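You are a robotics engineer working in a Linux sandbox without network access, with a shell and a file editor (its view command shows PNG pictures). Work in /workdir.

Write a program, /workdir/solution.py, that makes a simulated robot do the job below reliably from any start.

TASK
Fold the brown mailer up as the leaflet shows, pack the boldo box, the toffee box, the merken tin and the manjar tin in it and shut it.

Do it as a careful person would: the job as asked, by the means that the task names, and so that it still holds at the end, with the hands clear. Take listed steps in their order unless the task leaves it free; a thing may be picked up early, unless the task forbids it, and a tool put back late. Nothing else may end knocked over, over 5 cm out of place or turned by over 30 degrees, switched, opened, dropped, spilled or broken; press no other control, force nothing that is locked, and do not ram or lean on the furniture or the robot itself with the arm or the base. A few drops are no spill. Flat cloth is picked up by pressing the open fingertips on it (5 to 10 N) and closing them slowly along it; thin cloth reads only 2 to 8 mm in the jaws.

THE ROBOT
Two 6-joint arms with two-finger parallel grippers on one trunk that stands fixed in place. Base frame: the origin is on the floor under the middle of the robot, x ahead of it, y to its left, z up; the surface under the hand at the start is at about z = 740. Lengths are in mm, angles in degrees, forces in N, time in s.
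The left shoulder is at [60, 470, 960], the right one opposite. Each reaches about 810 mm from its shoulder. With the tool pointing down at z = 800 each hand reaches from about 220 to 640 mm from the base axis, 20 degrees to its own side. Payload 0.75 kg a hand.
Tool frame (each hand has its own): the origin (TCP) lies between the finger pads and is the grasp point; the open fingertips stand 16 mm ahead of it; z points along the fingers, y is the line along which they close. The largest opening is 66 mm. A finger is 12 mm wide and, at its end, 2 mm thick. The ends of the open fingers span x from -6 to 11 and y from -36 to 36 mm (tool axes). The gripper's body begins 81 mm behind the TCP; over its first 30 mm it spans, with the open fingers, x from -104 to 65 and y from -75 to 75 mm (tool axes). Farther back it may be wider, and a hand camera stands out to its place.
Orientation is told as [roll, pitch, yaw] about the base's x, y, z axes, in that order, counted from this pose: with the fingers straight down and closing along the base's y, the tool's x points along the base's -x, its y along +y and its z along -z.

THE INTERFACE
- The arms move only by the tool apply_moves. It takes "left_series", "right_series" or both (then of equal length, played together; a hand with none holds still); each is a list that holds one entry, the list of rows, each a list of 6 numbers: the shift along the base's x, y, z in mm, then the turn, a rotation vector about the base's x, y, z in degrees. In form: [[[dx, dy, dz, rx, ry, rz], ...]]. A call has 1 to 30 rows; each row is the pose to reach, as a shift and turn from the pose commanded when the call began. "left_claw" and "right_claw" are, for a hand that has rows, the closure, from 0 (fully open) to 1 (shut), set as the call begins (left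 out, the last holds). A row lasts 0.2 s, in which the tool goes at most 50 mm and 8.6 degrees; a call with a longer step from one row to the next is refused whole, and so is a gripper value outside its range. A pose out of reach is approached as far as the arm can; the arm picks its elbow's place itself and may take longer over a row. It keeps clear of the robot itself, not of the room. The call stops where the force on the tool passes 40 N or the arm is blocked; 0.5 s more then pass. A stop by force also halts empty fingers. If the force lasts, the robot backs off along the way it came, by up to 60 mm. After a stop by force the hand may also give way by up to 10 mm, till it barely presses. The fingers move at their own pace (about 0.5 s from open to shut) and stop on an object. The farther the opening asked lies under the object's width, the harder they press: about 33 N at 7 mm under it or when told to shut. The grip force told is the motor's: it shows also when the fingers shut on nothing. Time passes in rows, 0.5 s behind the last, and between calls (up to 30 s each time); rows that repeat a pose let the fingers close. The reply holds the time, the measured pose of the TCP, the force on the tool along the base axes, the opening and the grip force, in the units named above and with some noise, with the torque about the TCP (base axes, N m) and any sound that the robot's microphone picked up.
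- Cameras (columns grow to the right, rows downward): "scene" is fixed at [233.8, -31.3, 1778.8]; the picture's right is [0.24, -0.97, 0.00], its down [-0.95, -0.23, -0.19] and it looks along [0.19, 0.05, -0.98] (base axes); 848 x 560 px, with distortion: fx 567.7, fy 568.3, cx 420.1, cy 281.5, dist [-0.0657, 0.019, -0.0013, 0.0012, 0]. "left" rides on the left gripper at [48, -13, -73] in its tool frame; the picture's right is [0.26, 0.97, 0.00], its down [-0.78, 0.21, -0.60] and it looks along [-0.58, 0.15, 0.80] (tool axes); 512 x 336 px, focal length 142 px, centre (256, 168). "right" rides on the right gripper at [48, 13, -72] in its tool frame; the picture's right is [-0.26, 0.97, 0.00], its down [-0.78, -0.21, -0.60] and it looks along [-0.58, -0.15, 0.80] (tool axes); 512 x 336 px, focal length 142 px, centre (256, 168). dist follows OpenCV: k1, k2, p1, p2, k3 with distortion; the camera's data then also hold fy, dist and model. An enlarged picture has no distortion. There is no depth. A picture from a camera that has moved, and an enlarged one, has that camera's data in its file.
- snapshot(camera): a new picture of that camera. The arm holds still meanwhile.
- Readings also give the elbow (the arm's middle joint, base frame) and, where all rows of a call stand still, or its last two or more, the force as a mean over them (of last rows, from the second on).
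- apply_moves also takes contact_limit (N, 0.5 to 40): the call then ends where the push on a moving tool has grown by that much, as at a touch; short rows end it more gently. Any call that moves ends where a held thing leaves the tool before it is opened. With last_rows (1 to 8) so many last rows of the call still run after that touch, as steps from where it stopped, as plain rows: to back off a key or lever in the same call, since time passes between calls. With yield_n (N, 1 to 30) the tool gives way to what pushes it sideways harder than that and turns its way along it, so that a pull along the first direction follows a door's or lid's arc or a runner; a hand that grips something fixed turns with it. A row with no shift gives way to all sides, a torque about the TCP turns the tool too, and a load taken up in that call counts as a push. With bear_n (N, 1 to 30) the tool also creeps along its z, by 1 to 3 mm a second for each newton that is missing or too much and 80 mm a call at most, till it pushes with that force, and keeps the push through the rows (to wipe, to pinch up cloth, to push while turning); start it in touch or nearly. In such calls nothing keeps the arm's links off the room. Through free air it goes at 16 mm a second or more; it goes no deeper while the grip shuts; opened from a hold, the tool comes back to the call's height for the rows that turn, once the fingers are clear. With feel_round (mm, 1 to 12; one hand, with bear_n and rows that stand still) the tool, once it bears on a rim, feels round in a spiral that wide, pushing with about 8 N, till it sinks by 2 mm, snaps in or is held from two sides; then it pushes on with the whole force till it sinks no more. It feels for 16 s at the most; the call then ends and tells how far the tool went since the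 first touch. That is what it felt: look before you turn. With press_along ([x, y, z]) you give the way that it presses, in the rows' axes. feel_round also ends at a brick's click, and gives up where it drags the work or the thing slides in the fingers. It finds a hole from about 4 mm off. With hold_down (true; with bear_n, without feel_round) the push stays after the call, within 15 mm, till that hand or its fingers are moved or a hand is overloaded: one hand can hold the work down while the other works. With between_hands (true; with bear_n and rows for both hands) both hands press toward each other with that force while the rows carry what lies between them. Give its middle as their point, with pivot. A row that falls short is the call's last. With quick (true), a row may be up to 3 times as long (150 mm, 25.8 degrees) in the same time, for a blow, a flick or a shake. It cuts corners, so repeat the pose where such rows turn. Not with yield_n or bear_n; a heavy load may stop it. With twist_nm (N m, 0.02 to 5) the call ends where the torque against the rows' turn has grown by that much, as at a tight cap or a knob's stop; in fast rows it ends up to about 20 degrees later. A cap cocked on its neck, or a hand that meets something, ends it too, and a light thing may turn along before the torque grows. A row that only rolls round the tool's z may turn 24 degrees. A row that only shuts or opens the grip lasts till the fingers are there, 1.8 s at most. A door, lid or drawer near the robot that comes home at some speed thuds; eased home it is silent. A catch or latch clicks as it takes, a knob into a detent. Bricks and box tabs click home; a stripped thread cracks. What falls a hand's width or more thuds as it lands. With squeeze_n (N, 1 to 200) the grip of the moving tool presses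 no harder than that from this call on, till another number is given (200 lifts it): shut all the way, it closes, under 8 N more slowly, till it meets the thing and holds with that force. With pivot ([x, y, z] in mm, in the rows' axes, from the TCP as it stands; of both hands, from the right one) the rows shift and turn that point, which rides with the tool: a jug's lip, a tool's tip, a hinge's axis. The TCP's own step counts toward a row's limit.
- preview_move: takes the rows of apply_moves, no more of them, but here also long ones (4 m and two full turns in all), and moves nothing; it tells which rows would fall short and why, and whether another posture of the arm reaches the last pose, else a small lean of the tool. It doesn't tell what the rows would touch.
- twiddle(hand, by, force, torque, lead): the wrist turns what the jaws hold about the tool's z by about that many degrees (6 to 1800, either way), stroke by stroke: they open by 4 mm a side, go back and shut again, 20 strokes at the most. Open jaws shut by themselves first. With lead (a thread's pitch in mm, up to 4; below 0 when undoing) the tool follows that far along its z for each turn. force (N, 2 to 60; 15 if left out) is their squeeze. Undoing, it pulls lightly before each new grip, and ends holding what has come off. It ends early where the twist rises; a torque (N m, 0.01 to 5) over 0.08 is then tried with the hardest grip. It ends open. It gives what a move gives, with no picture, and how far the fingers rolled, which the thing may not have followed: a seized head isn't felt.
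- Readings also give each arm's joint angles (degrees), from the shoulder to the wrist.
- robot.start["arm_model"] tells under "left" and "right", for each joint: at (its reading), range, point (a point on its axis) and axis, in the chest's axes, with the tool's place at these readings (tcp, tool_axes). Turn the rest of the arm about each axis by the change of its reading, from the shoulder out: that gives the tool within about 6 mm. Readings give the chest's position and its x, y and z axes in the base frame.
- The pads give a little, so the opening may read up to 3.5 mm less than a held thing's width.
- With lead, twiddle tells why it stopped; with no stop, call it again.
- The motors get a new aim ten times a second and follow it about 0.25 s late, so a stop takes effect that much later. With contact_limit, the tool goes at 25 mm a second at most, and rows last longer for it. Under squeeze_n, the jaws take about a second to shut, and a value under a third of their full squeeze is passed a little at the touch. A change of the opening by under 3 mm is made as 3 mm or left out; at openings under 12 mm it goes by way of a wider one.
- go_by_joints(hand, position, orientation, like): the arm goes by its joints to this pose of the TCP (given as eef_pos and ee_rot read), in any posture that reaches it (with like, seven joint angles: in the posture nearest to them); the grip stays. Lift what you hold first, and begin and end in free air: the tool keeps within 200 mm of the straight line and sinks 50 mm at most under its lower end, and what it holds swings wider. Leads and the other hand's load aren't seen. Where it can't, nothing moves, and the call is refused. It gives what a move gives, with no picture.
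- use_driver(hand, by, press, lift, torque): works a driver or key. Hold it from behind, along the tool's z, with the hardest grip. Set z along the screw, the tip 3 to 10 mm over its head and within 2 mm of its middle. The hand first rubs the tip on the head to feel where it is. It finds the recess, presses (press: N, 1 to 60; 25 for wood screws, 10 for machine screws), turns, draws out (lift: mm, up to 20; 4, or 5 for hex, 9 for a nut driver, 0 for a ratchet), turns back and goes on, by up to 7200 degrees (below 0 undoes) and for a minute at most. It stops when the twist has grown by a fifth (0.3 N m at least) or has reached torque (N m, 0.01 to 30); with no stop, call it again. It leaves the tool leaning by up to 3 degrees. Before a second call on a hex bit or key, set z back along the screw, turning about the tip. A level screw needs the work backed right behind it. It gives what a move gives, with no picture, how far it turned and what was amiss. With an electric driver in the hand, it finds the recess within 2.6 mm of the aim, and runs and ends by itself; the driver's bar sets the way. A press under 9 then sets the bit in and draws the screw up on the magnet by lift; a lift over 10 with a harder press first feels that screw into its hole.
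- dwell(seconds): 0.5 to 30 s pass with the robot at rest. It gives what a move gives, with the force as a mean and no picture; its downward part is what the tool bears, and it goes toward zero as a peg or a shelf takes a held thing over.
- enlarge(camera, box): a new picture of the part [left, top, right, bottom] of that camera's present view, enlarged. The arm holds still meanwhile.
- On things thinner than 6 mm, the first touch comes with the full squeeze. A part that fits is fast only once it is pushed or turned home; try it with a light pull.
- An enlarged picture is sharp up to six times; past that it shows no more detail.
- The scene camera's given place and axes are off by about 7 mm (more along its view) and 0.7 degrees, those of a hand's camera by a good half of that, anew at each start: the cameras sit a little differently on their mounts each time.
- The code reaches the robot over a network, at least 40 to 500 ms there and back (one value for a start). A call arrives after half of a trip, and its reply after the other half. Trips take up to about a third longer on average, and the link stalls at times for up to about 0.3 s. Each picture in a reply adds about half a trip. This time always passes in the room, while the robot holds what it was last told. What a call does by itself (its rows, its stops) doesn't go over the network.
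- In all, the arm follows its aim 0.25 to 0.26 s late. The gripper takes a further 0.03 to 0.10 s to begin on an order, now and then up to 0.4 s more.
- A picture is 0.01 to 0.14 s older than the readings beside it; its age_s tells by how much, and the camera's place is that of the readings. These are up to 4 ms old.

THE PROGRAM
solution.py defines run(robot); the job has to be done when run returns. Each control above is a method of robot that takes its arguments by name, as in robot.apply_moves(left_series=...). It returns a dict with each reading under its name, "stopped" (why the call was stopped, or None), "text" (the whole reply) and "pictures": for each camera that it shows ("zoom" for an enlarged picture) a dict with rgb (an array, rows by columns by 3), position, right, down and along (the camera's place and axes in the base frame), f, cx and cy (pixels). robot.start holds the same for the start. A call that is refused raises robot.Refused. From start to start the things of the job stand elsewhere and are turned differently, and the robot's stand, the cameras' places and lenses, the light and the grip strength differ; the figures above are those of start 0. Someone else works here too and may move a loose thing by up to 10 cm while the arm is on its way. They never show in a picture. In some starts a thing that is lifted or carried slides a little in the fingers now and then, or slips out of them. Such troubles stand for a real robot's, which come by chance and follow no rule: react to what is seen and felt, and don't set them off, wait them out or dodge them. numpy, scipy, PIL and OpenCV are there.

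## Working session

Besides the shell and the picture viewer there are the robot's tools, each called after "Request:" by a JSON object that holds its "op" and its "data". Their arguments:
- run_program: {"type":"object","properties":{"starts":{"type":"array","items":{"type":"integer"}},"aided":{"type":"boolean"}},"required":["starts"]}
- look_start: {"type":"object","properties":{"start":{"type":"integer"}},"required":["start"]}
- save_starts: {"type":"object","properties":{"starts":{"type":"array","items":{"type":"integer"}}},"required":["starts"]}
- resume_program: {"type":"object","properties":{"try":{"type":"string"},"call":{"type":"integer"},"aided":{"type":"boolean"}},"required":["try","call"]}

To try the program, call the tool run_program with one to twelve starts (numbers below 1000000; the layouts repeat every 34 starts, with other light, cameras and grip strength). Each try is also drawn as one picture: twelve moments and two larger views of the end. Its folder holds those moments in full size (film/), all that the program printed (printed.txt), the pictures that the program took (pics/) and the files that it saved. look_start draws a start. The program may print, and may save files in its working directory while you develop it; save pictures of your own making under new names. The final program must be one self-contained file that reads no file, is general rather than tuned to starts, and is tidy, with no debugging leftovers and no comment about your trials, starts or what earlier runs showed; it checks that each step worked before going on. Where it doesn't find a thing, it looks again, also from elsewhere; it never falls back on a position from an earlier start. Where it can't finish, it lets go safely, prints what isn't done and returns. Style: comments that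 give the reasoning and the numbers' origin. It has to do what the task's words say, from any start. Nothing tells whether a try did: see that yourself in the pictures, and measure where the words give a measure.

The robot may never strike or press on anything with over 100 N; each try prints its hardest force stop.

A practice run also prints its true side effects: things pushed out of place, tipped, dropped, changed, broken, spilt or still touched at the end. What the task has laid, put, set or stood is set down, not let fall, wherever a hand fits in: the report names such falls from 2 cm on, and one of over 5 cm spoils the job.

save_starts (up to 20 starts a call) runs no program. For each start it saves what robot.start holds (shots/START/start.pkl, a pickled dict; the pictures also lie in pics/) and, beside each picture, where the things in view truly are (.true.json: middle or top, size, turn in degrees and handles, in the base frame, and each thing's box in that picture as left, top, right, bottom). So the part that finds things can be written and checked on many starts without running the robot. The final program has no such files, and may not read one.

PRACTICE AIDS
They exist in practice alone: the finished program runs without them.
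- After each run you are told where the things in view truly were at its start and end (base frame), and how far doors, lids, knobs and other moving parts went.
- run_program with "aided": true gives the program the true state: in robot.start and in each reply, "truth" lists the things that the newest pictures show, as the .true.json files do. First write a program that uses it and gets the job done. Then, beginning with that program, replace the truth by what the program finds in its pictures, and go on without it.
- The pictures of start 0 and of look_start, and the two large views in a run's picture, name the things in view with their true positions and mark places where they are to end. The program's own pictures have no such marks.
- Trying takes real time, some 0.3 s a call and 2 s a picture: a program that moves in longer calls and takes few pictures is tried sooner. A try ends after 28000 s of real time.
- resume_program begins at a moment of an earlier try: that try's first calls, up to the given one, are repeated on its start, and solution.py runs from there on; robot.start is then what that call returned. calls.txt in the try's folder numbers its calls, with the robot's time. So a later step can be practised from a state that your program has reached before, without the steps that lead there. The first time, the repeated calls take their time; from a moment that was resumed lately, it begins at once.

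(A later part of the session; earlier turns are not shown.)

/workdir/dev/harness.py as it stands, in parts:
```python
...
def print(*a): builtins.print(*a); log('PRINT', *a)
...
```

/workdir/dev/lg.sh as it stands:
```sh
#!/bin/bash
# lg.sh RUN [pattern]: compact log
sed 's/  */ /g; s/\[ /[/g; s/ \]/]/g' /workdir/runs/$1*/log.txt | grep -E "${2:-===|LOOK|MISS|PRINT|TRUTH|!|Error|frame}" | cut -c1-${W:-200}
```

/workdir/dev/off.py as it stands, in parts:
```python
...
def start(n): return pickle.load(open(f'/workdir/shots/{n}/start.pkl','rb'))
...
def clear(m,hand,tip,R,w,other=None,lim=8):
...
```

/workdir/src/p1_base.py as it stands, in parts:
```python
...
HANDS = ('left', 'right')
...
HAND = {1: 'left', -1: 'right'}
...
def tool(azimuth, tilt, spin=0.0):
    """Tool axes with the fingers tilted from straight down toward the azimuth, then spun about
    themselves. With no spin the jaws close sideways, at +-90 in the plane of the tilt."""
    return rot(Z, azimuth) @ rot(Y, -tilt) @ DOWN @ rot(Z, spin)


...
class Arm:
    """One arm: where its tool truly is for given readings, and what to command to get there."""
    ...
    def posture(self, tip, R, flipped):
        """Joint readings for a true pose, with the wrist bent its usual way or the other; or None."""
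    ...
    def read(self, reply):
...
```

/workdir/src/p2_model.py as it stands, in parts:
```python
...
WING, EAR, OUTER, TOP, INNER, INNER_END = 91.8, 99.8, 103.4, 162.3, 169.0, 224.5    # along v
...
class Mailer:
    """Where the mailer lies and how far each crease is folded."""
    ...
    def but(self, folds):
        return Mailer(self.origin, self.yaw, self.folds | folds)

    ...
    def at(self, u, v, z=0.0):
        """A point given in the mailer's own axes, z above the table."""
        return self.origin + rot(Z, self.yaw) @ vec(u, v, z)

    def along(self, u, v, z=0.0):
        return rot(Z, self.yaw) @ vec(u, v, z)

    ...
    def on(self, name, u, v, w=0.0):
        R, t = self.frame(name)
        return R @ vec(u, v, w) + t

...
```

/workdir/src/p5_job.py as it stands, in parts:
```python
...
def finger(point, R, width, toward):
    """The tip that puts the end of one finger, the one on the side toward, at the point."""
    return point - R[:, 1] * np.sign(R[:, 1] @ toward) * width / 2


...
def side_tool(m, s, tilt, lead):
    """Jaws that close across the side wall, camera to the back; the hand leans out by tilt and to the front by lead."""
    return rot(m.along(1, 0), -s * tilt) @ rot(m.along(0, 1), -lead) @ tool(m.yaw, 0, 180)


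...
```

```bash
cd /workdir; W=230 dev/lg.sh 090_start23 'crease_|LOOK|PRINT|pin:' | tail -42
```

```text
[386] LOOK true tilt 0 [389.3 1.4] -0.1 f=77 b=74 Lfear=80 Lbear=84
[386] LOOK seen [388.5 0.7] -0.2 f=78 b=73 tuck=2 Lfear=81 Lbear=83 (share 0.96, 2.2 s)
[389] pin:1109 l [-12.1 10. 13.9] e [-0.1 -0. -1.1] F [-8 8 5] w0 
[390] pin:1110 l [-13.3 10.6 4.3] e [-1.3 0.6 -1.5] F [2 -2 14] w0 
[404] unpin:1114 l [-10.9 60. 114.3] e [1.1 -0.7 -0.2] F [10 -10 -5] w0 
[411] LOOK true tilt 0 [389.6 1.3] -0.0 f=77 b=74 Lfear=80 Lbear=84 Rfear=78 Rbear=81
[411] LOOK seen [388.2 1.1] -0.2 f=79 b=75 tuck=4 Lfear=82 Lbear=84 Rfear=81 Rbear=82 (share 0.95, 2.4 s)
[414] pin:1109 r [-10.4 -38.8 15.2] e [-0.4 -0.8 0.2] F [-8 -8 5] w0 
[415] pin:1110 r [-11.5 -38.3 4.9] e [-1.5 -0.3 -0.5] F [-2 -4 17] w0 
[424] crease_top:1341 l [-12.8 233.2 8.] e [2.2 -1.2 2.] F [-7 3 6] w0 
[425] crease_top:1342 l [-16.2 120.8 30.6] e [-1.2 2.2 0.5] F [-7 6 3] w0 
[427] crease_top:1344 l [-15.8 222.7 89.6] e [-0.8 1.7 -1.5] F [6 -3 -7] w0 
[429] crease_outer:1360 l [-14.6 213.5 47.6] e [-0.6 2.7 -1.4] F [-7 3 6] w44 
[430] crease_outer:1361 l [-15.2 172.2 24.5] e [-1.2 -1.5 -0.5] F [-7 3 6] w44 
[432] crease_outer:1362 l [-9.2 151.8 20.] e [4.8 3. 1.] F [-8 13 12] w44 | tilt 0 [389.5 1.2] 0.1 f=78 b=74 Lfear=80 Lbear=84 Rfear=78 Rbear=81
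[434] crease_outer:1363 l [-12. 136.6 45.7] e [2. 0.3 1.7] F [1 1 -7] w44 | tilt 0 [389.6 1.2] 0.1 f=78 b=74 Lfear=80 Lbear=84 Rfear=78 Rbear=81
[436] crease_outer:1364 l [-13.1 89.2 67.6] e [0.9 0.5 0.8] F [-6 7 3] w44 | tilt 0 [389.8 1.2] 0.2 f=78 b=74 Lfear=80 Lbear=84 Rfear=78 Rbear=81
[439] crease_outer:1366 l [-13.3 134.9 48.4] e [0.7 -0.6 2.1] F [2 -2 3] w44 | tilt 0 [389.8 1.3] 0.2 f=78 b=74 Lfear=80 Lbear=84 Rfear=78 Rbear=81
[441] crease_outer:1367 l [-13.4 188.4 118.6] e [0.6 -2.1 2.3] F [9 -4 -8] w44 | tilt 0 [389.8 1.3] 0.2 f=78 b=74 Lfear=80 Lbear=84 Rfear=78 Rbear=81
[442] unpin:1114 r [-8.3 -81.6 113.6] e [1.7 1.4 -3.1] F [10 9 -5] w0 
[449] LOOK true tilt 0 [390.2 2.] 0.2 f=77 b=74 Lfear=80 Lbear=84 Rfear=78 Rbear=81
[449] LOOK seen [388.8 1.9] 0.1 f=79 b=75 lid=-2 tuck=3 Lfear=82 Lbear=84 Rfear=81 Rbear=82 (share 0.97, 1.2 s)
[452] pin:1109 r [-7.3 -35.4 14.7] e [2.7 2.6 -0.3] F [-8 -10 4] w0 
[453] pin:1110 r [-11.1 -39.1 4.9] e [-1.1 -1.1 -0.5] F [3 4 12] w0 
[462] crease_top:1341 l [-14.9 232.5 5.] e [0.1 -1.9 -1.] F [-6 1 5] w0 
[463] crease_top:1342 l [-11.5 121.3 31.5] e [3.5 2.7 1.4] F [-7 8 5] w0 
[465] crease_top:1344 l [-15.7 219.9 89.2] e [-0.7 -1.2 -1.9] F [4 -3 -8] w0 
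[467] crease_outer:1360 l [-13.3 208.4 50.7] e [0.7 -2.3 1.8] F [-6 3 6] w44 
[468] crease_outer:1361 l [-14.8 174.6 23.7] e [-0.8 0.8 -1.3] F [-6 4 6] w44 
[470] crease_outer:1362 l [-9.3 159.9 17.7] e [0. 0. 0.] F [4 1 0] w43 | tilt 0 [389.6 0.4] 0.3 f=78 b=74 Lfear=80 Lbear=84 Lout=2 Ltop=108 Lin=5 Rfear=78 Rbear=81
PRINT folding the left outer: the move was stopped: stopped in row 6 (left hand): the force on the tool passed its limit at 40 N (the readings are from after the stop); the commanded pose is now the measured one; looking again
[481] LOOK true tilt 0 [389.5 0.5] 0.2 f=78 b=74 Lfear=80 Lbear=84 Ltop=80 Lin=3 Rfear=78 Rbear=81
[481] LOOK seen [388.7 0.3] 0.2 f=78 b=74 tuck=3 Lfear=81 Lbear=81 Lout=4 Ltop=76 Lin=4 Rfear=81 Rbear=82 Rtop=-2 (share 0.96, 1.4 s)
[484] pin:1109 r [-12.2 -37.7 13.3] e [-2.2 0.3 -1.7] F [-7 -9 4] w0 
[485] pin:1110 r [-12.1 -37.9 5.1] e [-2.1 0.1 -0.4] F [8 11 12] w0 
[488] crease_outer:1360 l [-10.5 211.7 49.2] e [3.5 0.9 0.3] F [-6 3 5] w44 
[489] crease_outer:1361 l [-14.5 173.8 25.6] e [-0.5 0. 0.6] F [-5 3 4] w44 
[491] crease_outer:1362 l [-10.8 158.6 17.8] e [0. 0. 0.] F [0 0 0] w43 | tilt 0 [389.5 0.] 0.2 f=78 b=74 Lfear=80 Lbear=84 Lout=2 Ltop=111 Lin=6 Rfear=78 Rbear=81
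PRINT folding the left outer: the move was stopped: stopped in row 6 (left hand): the force on the tool passed its limit at 40 N (the readings are from after the stop); the commanded pose is now the measured one; looking again
[502] LOOK true tilt 0 [389.1 -0.7] 0.2 f=77 b=74 Lfear=80 Lbear=84 Ltop=80 Lin=3 Rfear=78 Rbear=81
[502] LOOK seen [388.1 -0.6] 0.1 f=78 b=75 lid=-2 tuck=3 Lfear=81 Lbear=81 Ltop=77 Lin=4 Rfear=81 Rbear=82 Rtop=-2 (share 0.96, 0.9 s)
PRINT Not done: the left wall, and all after it (folding the left outer did not work in 3 tries).
```

```bash
cd /workdir; for s in 0 20 14; do echo "## $s"; W=170 dev/lg.sh 090_start$s 'crease_outer|===.*wall|LOOK true.*top' | grep -v "front wall\|back wall" | sed 's/Lfear=[0-9]* Lbear=[0-9]* //; s/Rfear=[0-9]* Rbear=[0-9]* *//; s/crease_outer://; s/f=[0-9]* b=[0-9]* //' | head -28; done
```

```text
## 0
[270] LOOK true tilt 0 [303.1 28.7] -7.6 b=78 Lbear=7 Rout=4 Rtop=-10
[287] LOOK true tilt 0 [386.5 15.4] -8.8 b=74 Lbear=7 Rout=2 Rtop=-7
[307] LOOK true tilt 0 [385.9 15.] -8.7 b=73 Rout=2 Rtop=-4
[364] LOOK true tilt 0 [388. -2.9] -0.1 Ltop=2
[414] LOOK true tilt 0 [388.7 -2.2] -0.1 Lout=-3 Ltop=8 
=== the left wall: call 414, t 0, real 474
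[432] 1360 l [-13.4 210.3 49.8] e [0.6 -0.5 0.9] F [-7 3 5] w44 
[433] 1361 l [-15.8 174.8 24.5] e [-1.8 1. -0.5] F [-6 4 6] w44 
[435] 1362 l [-18.7 143.7 17.9] e [-4.7 -5. -1.] F [-6 5 7] w44 | tilt 0 [388.9 -2.6] -0.1 Lout=4 Ltop=125 Lin=6 
[437] 1363 l [-14.4 137.6 41.1] e [-0.4 1.3 -2.8] F [-1 1 -11] w44 | tilt 0 [389.1 -2.9] -0.3 Lout=28 Ltop=102 Lin=5 Rfear=78 Rbe
[439] 1364 l [-11.4 91.7 66.6] e [2.6 3.1 -0.3] F [-9 10 4] w44 | tilt 0 [389.2 -2.8] -0.2 Lout=82 Ltop=76 Lin=3 
[442] 1366 l [-13.7 135.1 46.6] e [0.3 -0.4 0.4] F [2 0 5] w44 | tilt 0 [389.3 -2.8] -0.3 Lout=42 Ltop=89 Lin=3 
[444] 1367 l [-13.5 189.5 115.6] e [0.5 -1. -0.7] F [10 -5 -7] w44 | tilt 0 [389.3 -2.8] -0.3 Lout=42 Ltop=80 Lin=3 Rfear=78 Rbea
[452] LOOK true tilt 0 [389.5 -2.1] -0.4 Lout=42 Ltop=80 Lin=3 
[504] LOOK true tilt 0 [390.3 -1.2] -0.2 Lout=90 Ltop=80 Lin=99 
=== the right wall: call 504, t 0, real 582
[524] 1360 r [-14.7 -210.7 49.3] e [-0.7 0. 0.4] F [-7 -3 5] w44 
[525] 1361 r [-13.2 -174.3 23.5] e [0.8 -0.6 -1.5] F [-6 -4 6] w44 
[527] 1362 r [-19.5 -144.6 18.9] e [-5.5 4.2 -0.1] F [-6 -5 6] w44 | tilt 0 [390. 4.3] 0.3 Lout=90 Ltop=82 Lin=99 
[529] 1363 r [-13.7 -136.7 45.3] e [0.3 -0.3 1.3] F [-1 -2 -8] w44 | tilt 0 [390. 4.2] 0.3 Lout=90 Ltop=82 Lin=99 
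[531] 1364 r [-14.2 -88.4 67.1] e [-0.2 0.2 0.3] F [-8 -7 4] w44 | tilt 0 [390. 4.2] 0.3 Lout=90 Ltop=82 Lin=99 
[534] 1366 r [-15. -133.9 48.6] e [-1. 1.5 2.4] F [3 2 4] w44 | tilt 0 [390. 4.] 0.3 Lout=90 Ltop=82 Lin=99 Rto
[536] 1367 r [-17.4 -189. 117.] e [-3.4 1.5 0.8] F [9 4 -8] w44 | tilt 0 [390.2 3.9] 0.3 Lout=90 Ltop=82 Lin=99 
[546] LOOK true tilt 0 [389. -0.] -0.2 Lout=90 Ltop=82 Lin=97 Rtop=60
[561] 1360 r [-11.8 -212. 48.8] e [2.2 -1.2 -0.2] F [-5 -2 5] w44 
[562] 1361 r [-16.5 -172.8 25.6] e [-2.5 0.9 0.7] F [-6 -3 6] w44 
[564] 1362 r [-9.6 -161.5 17.2] e [0. 0. 0.] F [3 1 0] w44 | tilt 0 [388.4 2.4] -0.1 Lout=90 Ltop=83 Lin=97 Rto
[575] LOOK true tilt 0 [392.5 23.2] -2.7 Lout=90 Ltop=83 Lin=96 Rtop=80 Rin=4
## 20
[355] LOOK true tilt 0 [388.2 -0.2] -0.3 Ltop=6
[405] LOOK true tilt 0 [389.2 -0.7] -0.2 Lout=-2 Ltop=7 
=== the left wall: call 405, t 0, real 473
[423] 1360 l [-13.5 210.1 48.6] e [0.5 -0.6 -0.3] F [-6 2 5] w44 
[424] 1361 l [-14.1 175.4 25.6] e [-0.1 1.6 0.7] F [-7 4 5] w44 
[426] 1362 l [-17.9 142.9 17.3] e [-3.9 -5.8 -1.6] F [-2 5 6] w44 | tilt 0 [388.9 -2.3] -0.3 Lout=3 Ltop=127 Lin=5 Rfear=77 Rbear
[428] 1363 l [-15.6 136.3 41.1] e [-1.6 -0.1 -2.9] F [-2 1 -10] w44 | tilt 0 [389.1 -2.5] -0.4 Lout=28 Ltop=104 Lin=4 Rfear=77 Rb
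[430] 1364 l [-11.8 89.8 65.8] e [2.2 1.1 -1.] F [-9 8 4] w44 | tilt 0 [389.1 -2.6] -0.5 Lout=83 Ltop=76 
[433] 1366 l [-14.9 133.6 46.3] e [-0.9 -1.8 0.1] F [2 -2 4] w44 | tilt 0 [389.1 -2.5] -0.5 Lout=42 Ltop=92 Lin=2 
[435] 1367 l [-14.8 189.9 115.4] e [-0.8 -0.5 -0.8] F [8 -4 -7] w44 | tilt 0 [389. -2.5] -0.5 Lout=42 Ltop=81 Lin=2 Rfear=77 Rbea
[443] LOOK true tilt 0 [389. -2.2] -0.5 Lout=42 Ltop=81 Lin=2 
[488] LOOK true tilt 0 [389.6 -0.7] -0.3 Lout=90 Ltop=81 Lin=98 
=== the right wall: call 488, t 0, real 570
[508] 1360 r [-15.1 -209.3 49.3] e [-1.1 1.5 0.3] F [-8 -3 6] w44 
[509] 1361 r [-12.8 -174.9 25.5] e [1.2 -1.1 0.6] F [-8 -3 7] w44 
[511] 1362 r [-9.7 -161.4 17.7] e [0. 0. 0.] F [5 1 -1] w43 | tilt 0 [391.4 3.6] 0.7 Lout=90 Ltop=82 Lin=98 Rou
[522] LOOK true tilt 0 [397.9 26.] -2.8 Lout=90 Ltop=82 Lin=97 Rtop=79 Rin=3
[525] LOOK true tilt 0 [397.9 26.] -2.8 Lout=90 Ltop=82 Lin=97 Rtop=79 Rin=3
[534] 1360 r [-14.7 -210.2 48.6] e [-0.6 0.5 -0.3] F [-8 -4 4] w44 
[535] 1361 r [-13.5 -174.5 23.1] e [0.4 -0.8 -1.8] F [-7 -5 6] w44 
[537] 1362 r [-11.5 -157.4 17.8] e [0. 0. 0.] F [1 1 1] w44 | tilt 0 [398.9 27.5] -2.5 Lout=90 Ltop=83 Lin=97 R
[548] LOOK true tilt 0 [410.3 50.8] -7.5 Lout=90 Ltop=83 Lin=96 Rtop=79 Rin=3
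[551] LOOK true tilt 0 [410.3 50.8] -7.5 Lout=90 Ltop=83 Lin=96 Rtop=79 Rin=3
[560] 1360 r [-14.3 -212.2 50.5] e [-0.5 -1.4 1.5] F [-8 -4 4] w44 
[561] 1361 r [-13.9 -172.4 24.7] e [0.3 1.3 -0.2] F [-8 -6 6] w44 
[563] 1362 r [-9.1 -157. 17.7] e [0. 0. 0.] F [4 3 0] w44 | tilt 0 [407.6 52.7] -7.5 Lout=90 Ltop=84 Lin=96 Rou
[574] LOOK true tilt 0 [419.1 75.3] -11.8 Lout=90 Ltop=84 Lin=95 Rtop=80 Rin=3
[577] LOOK true tilt 0 [419.1 75.3] -11.8 Lout=90 Ltop=84 Lin=95 Rtop=80 Rin=3
## 14
[413] LOOK true tilt 0 [387.8 -1.2] 0.1 Rtop=2
=== the left wall: call 463, t 0, real 504
[481] 1360 l [-15.4 209.6 51.] e [-1.4 -1.2 2.1] F [-7 3 5] w45 
[482] 1361 l [-14.4 175. 24.5] e [-0.4 1.2 -0.4] F [-6 4 6] w44 
[484] 1362 l [-8.5 160.4 17.7] e [0. 0. 0.] F [2 -2 -2] w44 | tilt 0 [389.5 -1.1] -0.2 Ltop=107 Lin=5 
[495] LOOK true tilt 0 [389.6 -1.1] -0.2 Ltop=80 Lin=3 
[502] 1360 l [-13.7 210.5 48.8] e [0.3 -0.3 -0.1] F [-6 2 5] w44 
[503] 1361 l [-14.8 173. 24.4] e [-0.8 -0.8 -0.5] F [-7 3 6] w44 
[505] 1362 l [-10.2 157.1 17.6] e [3.9 8.3 -1.3] F [-5 9 5] w44 | tilt 0 [389.6 -1.1] -0.2 Lout=3 Ltop=112 Lin=6 
[507] 1363 l [-13.5 140.8 37.6] e [0.5 4.5 -6.4] F [0 3 -10] w44 | tilt 0 [390.9 -1.5] -0.9 Lout=21 Ltop=106 Lin=5 Rfear=80 Rbear
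[509] 1364 l [-8.4 92.1 70.8] e [5.7 3.4 4.] F [-7 8 8] w44 | tilt 0 [391.5 -2.2] -1.3 Lout=80 Ltop=79 Lin=3 
[512] 1366 l [-12.1 137.1 46.1] e [1.9 1.6 -0.2] F [2 -1 6] w44 | tilt 0 [391.5 -2.2] -1.3 Lout=30 Ltop=97 Lin=4 
[514] 1367 l [-14.8 191.7 114.3] e [-0.7 1.2 -1.9] F [7 -5 -7] w44 | tilt 0 [391.5 -2.2] -1.2 Lout=35 Ltop=80 Lin=3 Rfear=80 Rbea
[522] LOOK true tilt 0 [392.1 -1.8] -1.2 Lout=35 Ltop=80 Lin=3 
[556] LOOK true tilt 0 [391.7 -1.5] -1.2 Lout=50 Ltop=81 Lin=20 
[588] LOOK true tilt 0 [393.7 0.4] -2.1 Lout=49 Ltop=81 Lin=20 
[620] LOOK true tilt 0 [394.5 3.5] -1.7 Lout=50 Ltop=81 Lin=20 
```

```bash
cd /workdir; W=150 dev/lg.sh 090_start23 '^\[4(1[5-9]|2[0-7])\]|^\[4(5[3-9]|6[0-5])\]' ; cat dev/off.py | head -60; ls runs/090_start23/pics | tail -30 | tr '\n' ' '
```

```text
[415] pin:1110 r [-11.5 -38.3 4.9] e [-1.5 -0.3 -0.5] F [-2 -4 17] w0 
[418] lift_edge:1193 l [-16.6 194.2 45.6] e [-1.7 -1. -1.2] F [1 0 4] w66 
[419] lift_edge:1194 l [-15.6 195.4 16.4] e [-0.6 0.2 -0.4] F [0 0 4] w66 
[420] lift_edge:1195 l [-13.6 192.2 7.5] e [1.4 -0. 0.7] F [-5 8 3] w66 
[421] lift_edge:1196 l [-13.4 191.9 7.7] e [1.6 -0.3 0.9] F [-1 6 -2] w66 
[422] lift_edge:1197 l [-14.2 156.8 63.3] e [0.8 -0.8 -0.7] F [-7 7 2] w66 
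[423] lift_edge:1198 l [-15.4 198.8 40.2] e [-0.4 -0.1 1.8] F [10 -7 -6] w66 
[424] crease_top:1341 l [-12.8 233.2 8.] e [2.2 -1.2 2.] F [-7 3 6] w0 
[425] crease_top:1342 l [-16.2 120.8 30.6] e [-1.2 2.2 0.5] F [-7 6 3] w0 
[427] crease_top:1344 l [-15.8 222.7 89.6] e [-0.8 1.7 -1.5] F [6 -3 -7] w0 
[453] pin:1110 r [-11.1 -39.1 4.9] e [-1.1 -1.1 -0.5] F [3 4 12] w0 
[456] lift_edge:1193 l [-14.5 195.8 50.6] e [0.5 0.6 3.7] F [3 -1 5] w66 
[457] lift_edge:1194 l [-14.8 197.6 15.6] e [0.2 2.3 -1.3] F [4 -1 5] w66 
[458] lift_edge:1195 l [-13. 193.8 6.4] e [2. 1.6 -0.4] F [-10 15 12] w66 
[459] lift_edge:1196 l [-13.1 190.2 7.1] e [1.9 -2.1 0.3] F [2 6 0] w66 
[460] lift_edge:1197 l [-12.7 159.8 62.] e [2.3 2.2 -2.] F [-10 10 3] w66 
[461] lift_edge:1198 l [-15.2 196. 37.5] e [-0.2 -2.9 -0.9] F [11 -6 -6] w66 
[462] crease_top:1341 l [-14.9 232.5 5.] e [0.1 -1.9 -1.] F [-6 1 5] w0 
[463] crease_top:1342 l [-11.5 121.3 31.5] e [3.5 2.7 1.4] F [-7 8 5] w0 
[465] crease_top:1344 l [-15.7 219.9 89.2] e [-0.7 -1.2 -1.9] F [4 -3 -8] w0 
import pickle, glob, numpy as np
exec(''.join(open(f).read() for f in sorted(glob.glob('/workdir/src/p*.py'))))
np.set_printoptions(precision=1, suppress=True, linewidth=200)
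def start(n): return pickle.load(open(f'/workdir/shots/{n}/start.pkl','rb'))
def track(arm, poses, q=None, n=12):
    """joints along straight legs; returns list of q or None"""
    q = arm.q if q is None else q; out=[]
    p0,R0 = arm.true(q)[:2]
    for p1,R1 in poses:
        w = rvec(R1@R0.T)
        for k in range(1,n+1):
            q2 = arm.solve(arm.true, p0+(p1-p0)*k/n, rot(w,k/n)@R0, q)
            if q2 is None: out.append(None); return out
            q=q2
        out.append(q); p0,R0=p1,R1
    return out
def boxpts(x0,x1,y0,y1,d0,d1,n=5):
    g=np.array(np.meshgrid(*[np.linspace(0,1,n)]*3)).reshape(3,-1).T; g=g[((g==0)|(g==1)).any(1)]
    return np.array([x0,y0,-d0])+g*[x1-x0,y1-y0,d0-d1]
def hull(w,hand):
    P={}
    for nm,s in (('fing+',1),('fing-',-1)):
        pts=[]
        for d in (0,4,8,13,19,26,34,42,51,60,74,88):
            hx=np.interp(d,[0,60,68,88],[7,30,30,20]); t=np.interp(d,[0,58,88],[2,27,25])
            pts+=[(x,s*(w/2+y),-d) for x in np.linspace(-hx,hx,5) for y in (0,t/2,t)]
        P[nm]=np.array(pts)
    P['rail']=np.vstack([boxpts(-32,24,y,y+38,88,111,4) for y in (-76,-38,0,38)])
    P['motor']=boxpts(-35,20,-22,22,111,150,4); P['wrist']=boxpts(-28,28,-32,32,150,230)
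    P['d405']=np.array([(x,y,-d) for x0,d0,x1,d1 in((-104,110,-55,128),(-107,135,-70,150),(-55,128,-35,135)) for k in np.linspace(0,1,5) for x,d in [(x0+k*(x1-x0),d0+k*(d1-d0))] for y in np.linspace(-24,24,4)])
    c=-13*SIDE[hand]; P['cube']=boxpts(36,63,c-13,c+13,84,108,3)
    return P
def polydist(P,poly):
    a=poly; b=np.roll(poly,-1,0); e=b-a; d=P[:,None]-a
    t=np.clip((d*e).sum(2)/np.maximum((e*e).sum(1),1e-9),0,1); dist=np.linalg.norm(d-t[...,None]*e,axis=2).min(1)
    cr=((a[:,1]>P[:,None,1])!=(b[:,1]>P[:,None,1]))&(P[:,None,0]<a[:,0]+(P[:,None,1]-a[:,1])*e[:,0]/np.where(e[:,1]==0,1e-9,e[:,1]))
    return np.where(cr.sum(1)%2==1,0,dist),np.where(cr.sum(1)%2==1,dist,0)
def clear(m,hand,tip,R,w,other=None,lim=8):
    out=[]; H={k:tip+p@R.T for k,p in hull(w,hand).items()}
    for k,P in H.items():
        z=P[:,2].min()-740
        if z<lim: out.append(f'{k}/table {z:.0f}')
        pl=np.maximum(P[:,0]-164,P[:,2]-828).min()
        if pl<lim: out.append(f'{k}/plate {pl:.0f}')
        for n in PANELS:
            Q,t=m.frame(n); L=(P-t)@Q; o,i=polydist(L[:,:2],PANELS[n][3]); d=np.hypot(o,L[:,2]).min()-1.4
            ins=o==0
            if ins.any() and L[ins,2].min()<0<L[ins,2].max(): d=-min(-L[ins,2].min(),L[ins,2].max(),i[np.abs(L[:,2])<12].max(initial=0))-1.4
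            if d<lim and (t+Q@vec(*PANELS[n][3].mean(0),0))[2]>743: out.append(f'{k}/{n} {d:.0f}')
    if other:
        O=np.vstack([other[1]+p@other[2].T for p in hull(other[3],other[0]).values()]); A=np.vstack(list(H.values()))
        from scipy.spatial import cKDTree; out.append(f'hands {cKDTree(O).query(A)[0].min():.0f}')
    return ', '.join(out)
def ik(arm,tip,R):
    """all postures: both wrist flips, wrapped"""
    q0=arm.solve(arm.true,tip-215*R[:,2]-215*Z,DOWN,arm.q); out=[]
    if q0 is None: return []
    for q4 in (0,60,-60,120,-120):
        for q5 in (50,-40):
            for q6 in (-100,0,100):
490_scene.json 490_scene.png 492_scene.json 492_scene.png 495_scene.json 495_scene.png 497_scene.json 497_scene.png 503_zoom.json 503_zoom.png 504_zoom.json 504_zoom.png 505_zoom.json 505_zoom.png 527_scene.json 527_scene.png 536_zoom.json 536_zoom.png 537_zoom.json 537_zoom.png 538_zoom.json 538_zoom.png 548_scene.json 548_scene.png 557_zoom.json 557_zoom.png 558_zoom.json 558_zoom.png 559_zoom.json 559_zoom.png 
```

```bash
cd /workdir/dev && cat > m1.py <<'EOF'
exec(open('off.py').read())
S=start(14); A={h:Arm(h,S) for h in HANDS}
for a in A.values(): a.fix=a.PRIOR*0
print(A['left'].range.T)
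def post(a,tip,R,fl):
    r=a.range.copy(); a.range=r+(-60,60); q=a.posture(tip,R,fl); a.range=r
    return None if q is None else (np.round(q).astype(int), int(np.minimum(q-r[:,0],r[:,1]-q).min()))
m=Mailer((388,0,740),0,{'front':78,'back':74,**{f'{h} {w} ear':82 for h in HANDS for w in('front','back')}})
for s in (1,):
  h=HAND[s]; out=m.along(0,s)
  for fl in (False,True):
    for outer,tilt in ((0,10),(30,-15),(45,-25),(55,-32),(62,-40)):
        k=m.but({f'{h} outer':outer,f'{h} top':90-tilt-outer}); tip=k.on(f'{h} inner',-15,s*(TOP+32)); R=side_tool(m,s,tilt,0)
        Rp=tool(m.yaw+90*s,22,180); Rh=side_tool(m,-s,15,0)
        print(fl,outer,tilt,post(A[h],tip,R,fl),clear(k,h,tip,R,3,(HAND[-s],m.at(-10,-s*38,5),Rp,0)),clear(m,h,tip,R,3,(HAND[-s],m.at(-20,-s*100,35),side_tool(m,-s,0,0),9)).split(', ')[-1])
  print('latch')
  for X0,yaw in ((388,0),(398,0),(378,0),(388,-3),(388,3)):
    m=Mailer((X0,0,740),yaw); o=[]
    for lead in (-16,-10,-22):
      for tilt,w,d in ((-1,34,46),(52,44,0)):
        R=side_tool(m,s,tilt,lead); p=m.at(-35,s*105,60-d) if d else m.at(-35,s*150,30)
        o.append((lead,tilt,post(A[h],finger(p,R,w,out),R,True)))
    print(X0,yaw,*o[:2] if X0!=388 or yaw else o,sep='\n   ')
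EOF
timeout 200 python3 m1.py
```

```text
[[-175. -104.    2. -175. -105. -175.]
 [ 175.   70.  178.  175.  126.  175.]]
False 0 10 (array([  40,   28,  106,   12,   39, -148]), 26) fing+/left inner 0, fing-/left inner 0, hands 122 hands 132
False 30 -15 (array([  51,   38,   82,  -10,   72, -125]), 32) fing+/left inner 0, fing-/left inner 0, hands 64 hands 68
False 45 -25 (array([  54,   45,   68,  -14,   87, -123]), 24) fing+/left inner 0, fing-/left inner 0, hands 38 hands 40
False 55 -32 (array([  56,   52,   56,  -17,   98, -122]), 17) fing+/left inner 0, fing-/left inner 0, hands 17 hands 22
False 62 -40 (array([  58,   90,  -17,  -30,  138, -139]), -20) fing+/left inner 0, fing-/left inner 0, hands 4 hands 11
True 0 10 (array([  40,   28,  106, -168,  -39,   32]), 6) fing+/left inner 0, fing-/left inner 0, hands 122 hands 132
True 30 -15 (array([ 51,  38,  82, 170, -72,  55]), 4) fing+/left inner 0, fing-/left inner 0, hands 64 hands 68
True 45 -25 (array([ 54,  45,  68, 166, -87,  57]), 9) fing+/left inner 0, fing-/left inner 0, hands 38 hands 40
True 55 -32 (array([ 56,  52,  56, 163, -98,  58]), 6) fing+/left inner 0, fing-/left inner 0, hands 17 hands 22
True 62 -40 (array([  58,   91,  -17,  150, -138,   41]), -32) fing+/left inner 0, fing-/left inner 0, hands 4 hands 11
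latch
388
   0
   (-16, -1, (array([  48,   48,   73, -168,  -71,   43]), 6))
   (-16, 52, (array([  26,   36,  111, -108,  -57,  -38]), 33))
   (-10, -1, (array([  50,   45,   78, -172,  -64,   46]), 2))
   (-10, 52, (array([  27,   34,  116, -100,  -52,  -44]), 36))
   (-22, -1, (array([  46,   52,   67, -165,  -78,   41]), 10))
   (-22, 52, (array([  25,   39,  105, -113,  -63,  -33]), 30))
398
   0
   (-16, -1, (array([  47,   49,   70, -169,  -72,   42]), 6))
   (-16, 52, (array([  25,   37,  109, -109,  -58,  -36]), 32))
378
   0
   (-16, -1, (array([  49,   47,   75, -168,  -70,   43]), 7))
   (-16, 52, (array([  27,   35,  113, -106,  -57,  -39]), 34))
388
   -3
   (-16, -1, (array([  48,   49,   71, -169,  -72,   40]), 5))
   (-16, 52, (array([  25,   38,  107, -111,  -60,  -36]), 32))
388
   3
   (-16, -1, (array([  48,   48,   74, -167,  -70,   46]), 7))
   (-16, 52, (array([  27,   35,  114, -103,  -55,  -39]), 35))
```

```bash
cd /workdir; W=150 dev/lg.sh 090_start0 '^\[5(0[5-9]|1[0-9]|2[0-3])\]|^\[5(4[7-9]|5[0-9]|60)\]' ; echo; W=150 dev/lg.sh 090_start20 '^\[(49[0-9]|50[0-7])\]'; echo; W=200 dev/lg.sh 090_start20 'latch|right_walls'| sed 's/Lfear=[0-9]* Lbear=[0-9]* //; s/Rfear=[0-9]* Rbear=[0-9]* *//'
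```

```text
[507] hold_wall:1120 l [-19.3 100.8 74.2] e [0.7 0.8 -0.8] F [1 -2 4] w30 
[508] hold_wall:1121 l [-18.8 99.2 34.8] e [1.2 -0.8 -0.2] F [1 -3 5] w30 
[509] hold_wall:1122 l [-20.9 100.8 34.8] e [-0.9 0.8 -0.2] F [12 -12 -6] w8 
[510] hold_wall:1123 l [-21.2 100.9 34.6] e [-1.2 0.9 -0.4] F [-5 6 10] w8 
[513] lift_edge:1193 r [-13.8 -194.3 48.8] e [1.2 0.9 1.9] F [3 1 4] w66 
[514] lift_edge:1194 r [-17.4 -197.1 14.8] e [-2.4 -1.8 -2.] F [0 -1 5] w66 
[515] lift_edge:1195 r [-14.5 -190.5 6.2] e [0.5 1.7 -0.7] F [-7 -9 7] w66 
[516] lift_edge:1196 r [-15.7 -187.3 6.4] e [-0.7 5. -0.4] F [-6 -8 -2] w66 
[517] lift_edge:1197 r [-12.4 -161.6 61.7] e [2.5 -4. -2.3] F [-9 -10 2] w66 
[518] lift_edge:1198 r [-15.3 -197.1 38.7] e [-0.3 1.8 0.3] F [11 8 -6] w66 
[519] crease_top:1341 r [-13.1 -233.3 6.6] e [1.9 1. 0.6] F [-7 -4 5] w0 
[520] crease_top:1342 r [-12.1 -123.7 29.4] e [2.9 -5.1 -0.7] F [-9 -9 5] w0 
[522] crease_top:1344 r [-17. -222.1 90.6] e [-2. -1.1 -0.5] F [9 4 -8] w0 
[549] hold_wall:1120 l [-21.3 99.4 76.2] e [-1.3 -0.6 1.2] F [0 -2 5] w30 
[550] hold_wall:1121 l [-19.3 101.6 34.9] e [0.7 1.6 -0.1] F [2 -2 4] w30 
[551] hold_wall:1122 l [-19.1 100.5 35.2] e [0.9 0.5 0.2] F [-8 10 3] w8 
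[552] hold_wall:1123 l [-19.6 100.4 34.4] e [0.4 0.4 -0.6] F [7 -9 12] w8 
[555] crease_top:1340 r [-13. -257.4 105.6] e [2. 2. 4.6] F [5 0 0] w0 
[556] crease_top:1341 r [-18.4 -235.3 2.6] e [-3.4 -0.9 -3.4] F [-6 -3 5] w0 
[557] crease_top:1342 r [-12.7 -121.4 29.2] e [2.3 -2.9 -0.9] F [-9 -9 4] w0 
[559] crease_top:1344 r [-15.2 -220.1 89.6] e [-0.2 1. -1.5] F [8 4 -8] w0 

[491] hold_wall:1120 l [-20.4 101.5 75.] e [-0.4 1.5 0.] F [1 -2 4] w30 
[492] hold_wall:1121 l [-18.8 100.7 34.7] e [1.2 0.7 -0.3] F [2 -2 4] w30 
[493] hold_wall:1122 l [-19.1 100.7 34.5] e [0.9 0.7 -0.5] F [10 -10 -1] w8 
[494] hold_wall:1123 l [-19.2 100.8 34.6] e [0.8 0.8 -0.4] F [5 -3 13] w8 
[497] lift_edge:1193 r [-16. -193.7 46.9] e [-1. 1.5 0.] F [2 2 5] w66 
[498] lift_edge:1194 r [-15.6 -195.1 16.2] e [-0.6 0.1 -0.7] F [1 1 4] w66 
[499] lift_edge:1195 r [-12.2 -195.3 6.] e [2.8 -3. -0.9] F [-10 -13 10] w66 
[500] lift_edge:1196 r [-15. -188. 7.1] e [0. 4.3 0.3] F [0 -6 0] w66 
[501] lift_edge:1197 r [-11.5 -162.8 61.3] e [3.4 -5.2 -2.7] F [-11 -11 4] w66 
[502] lift_edge:1198 r [-13.6 -198.2 38.5] e [1.4 0.8 0.1] F [11 8 -6] w66 
[503] crease_top:1341 r [-12.8 -234.5 5.9] e [2.2 -0.1 -0.2] F [-7 -3 6] w0 
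[504] crease_top:1342 r [-11.5 -121.5 29.6] e [3.5 -2.9 -0.5] F [-9 -8 4] w0 
[506] crease_top:1344 r [-16.4 -220.3 90.] e [-1.4 0.8 -1.1] F [9 5 -8] w0 

[446] right_walls:1387 r [1.8 -94.8 75.5] e [0.2 -0.7 2.3] F [2 1 4] w66 
[447] right_walls:1388 r [-0.4 -93. 58.6] e [-2. 1. -2.6] F [0 0 15] w65 
[448] right_walls:1391 r [0.1 -93. 57.1] e [-0.8 1.1 -1.4] F [0 0 17] w57 
[449] right_walls:1391 r [-0.3 -92.5 54.1] e [-0.5 1.5 -1.1] F [0 0 17] w45 
[450] right_walls:1391 r [-0.2 -93.4 51.1] e [0. 0.7 -0.2] F [-2 -3 20] w33 
[453] latch:1422 l [-35.1 156.2 59.3] e [-0.1 -1.9 0.5] F [-8 3 5] w44 
[455] latch:1423 l [-34.4 123.5 44.6] e [0.6 0.2 0.] F [-7 5 6] w44 | tilt 0 [389.1 -2.1] -0.6 f=86 b=85 Lout=46 Ltop=105 Lin=2 
[457] latch:1424 l [-34.4 88.2 57.4] e [0.6 0.6 0.5] F [-9 7 3] w44 | tilt 0 [389.2 -2.1] -0.6 f=87 b=85 Lout=87 Ltop=82 Lin=2 
[459] latch:1425 l [-35.6 81.4 46.2] e [-0.6 -2.6 2.8] F [-10 10 4] w44 | tilt 0 [389.2 -2.] -0.6 f=86 b=85 Lout=90 Ltop=99 Lin=10 
[461] latch:1425 l [-36.3 83. 44.3] e [-1.3 -1. 0.9] F [3 -4 5] w45 | tilt 0 [389.2 -2.] -0.6 f=86 b=85 Lout=90 Ltop=99 Lin=14 
[463] latch:1425 l [-36.8 83.8 43.8] e [-1.8 -0.2 0.4] F [2 -4 5] w45 | tilt 0 [389.2 -1.8] -0.6 f=87 b=86 Lout=90 Ltop=99 Lin=14 
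[465] latch:1426 l [-35.3 84.5 29.6] e [-0.3 -0.6 2.3] F [-10 10 4] w40 | tilt 0 [389.1 -1.7] -0.6 f=87 b=86 Lout=90 Ltop=100 Lin=37 
[467] latch:1427 l [-34.6 86.5 15.9] e [0.4 -1.3 1.9] F [-9 10 4] w34 | tilt 0 [389.3 -1.8] -0.5 f=87 b=86 Lout=90 Ltop=99 Lin=52 
[469] latch:1428 l [-34.4 90. 16.5] e [0.6 -2.8 2.4] F [13 -15 -4] w25 | tilt 0 [389.4 -2.7] -0.5 f=86 b=86 Lout=89 Ltop=97 Lin=63 
[471] latch:1429 l [-34.9 98.3 19.3] e [0.1 -2. 5.] F [10 -11 -5] w8 | tilt 0 [389.4 -2.1] -0.4 f=86 b=87 Lout=90 Ltop=71 Lin=109 
[473] latch:1432 l [-34.7 98.5 19.] e [0.3 -1.8 4.7] F [0 -2 20] w8 | tilt 0 [389.3 -1.7] -0.3 f=86 b=86 Lout=90 Ltop=74 Lin=106 
[475] latch:1432 l [-34.7 98.6 18.5] e [0.3 -1.7 4.3] F [-3 3 23] w8 | tilt 0 [389.4 -1.6] -0.3 f=86 b=87 Lout=90 Ltop=80 Lin=100 
[477] latch:1433 l [-35.1 99.6 17.1] e [-0.4 1. -1.4] F [3 -3 -7] w24 | tilt 0 [389.4 -1.5] -0.4 f=86 b=87 Lout=90 Ltop=81 Lin=98 
[479] latch:1434 l [-55.2 120.6 116.8] e [-0. 1. -0.3] F [12 -10 -3] w24 | tilt 0 [389.5 -1.5] -0.4 f=87 b=87 Lout=90 Ltop=81 Lin=98 
[481] latch:1439 r [-0. -181.1 108.1] e [-0.2 2.4 -2.] F [10 5 -8] w35 | tilt 0 [389.5 -0.7] -0.3 f=87 b=86 lid=2 Lout=90 Ltop=81 Lin=98 
```

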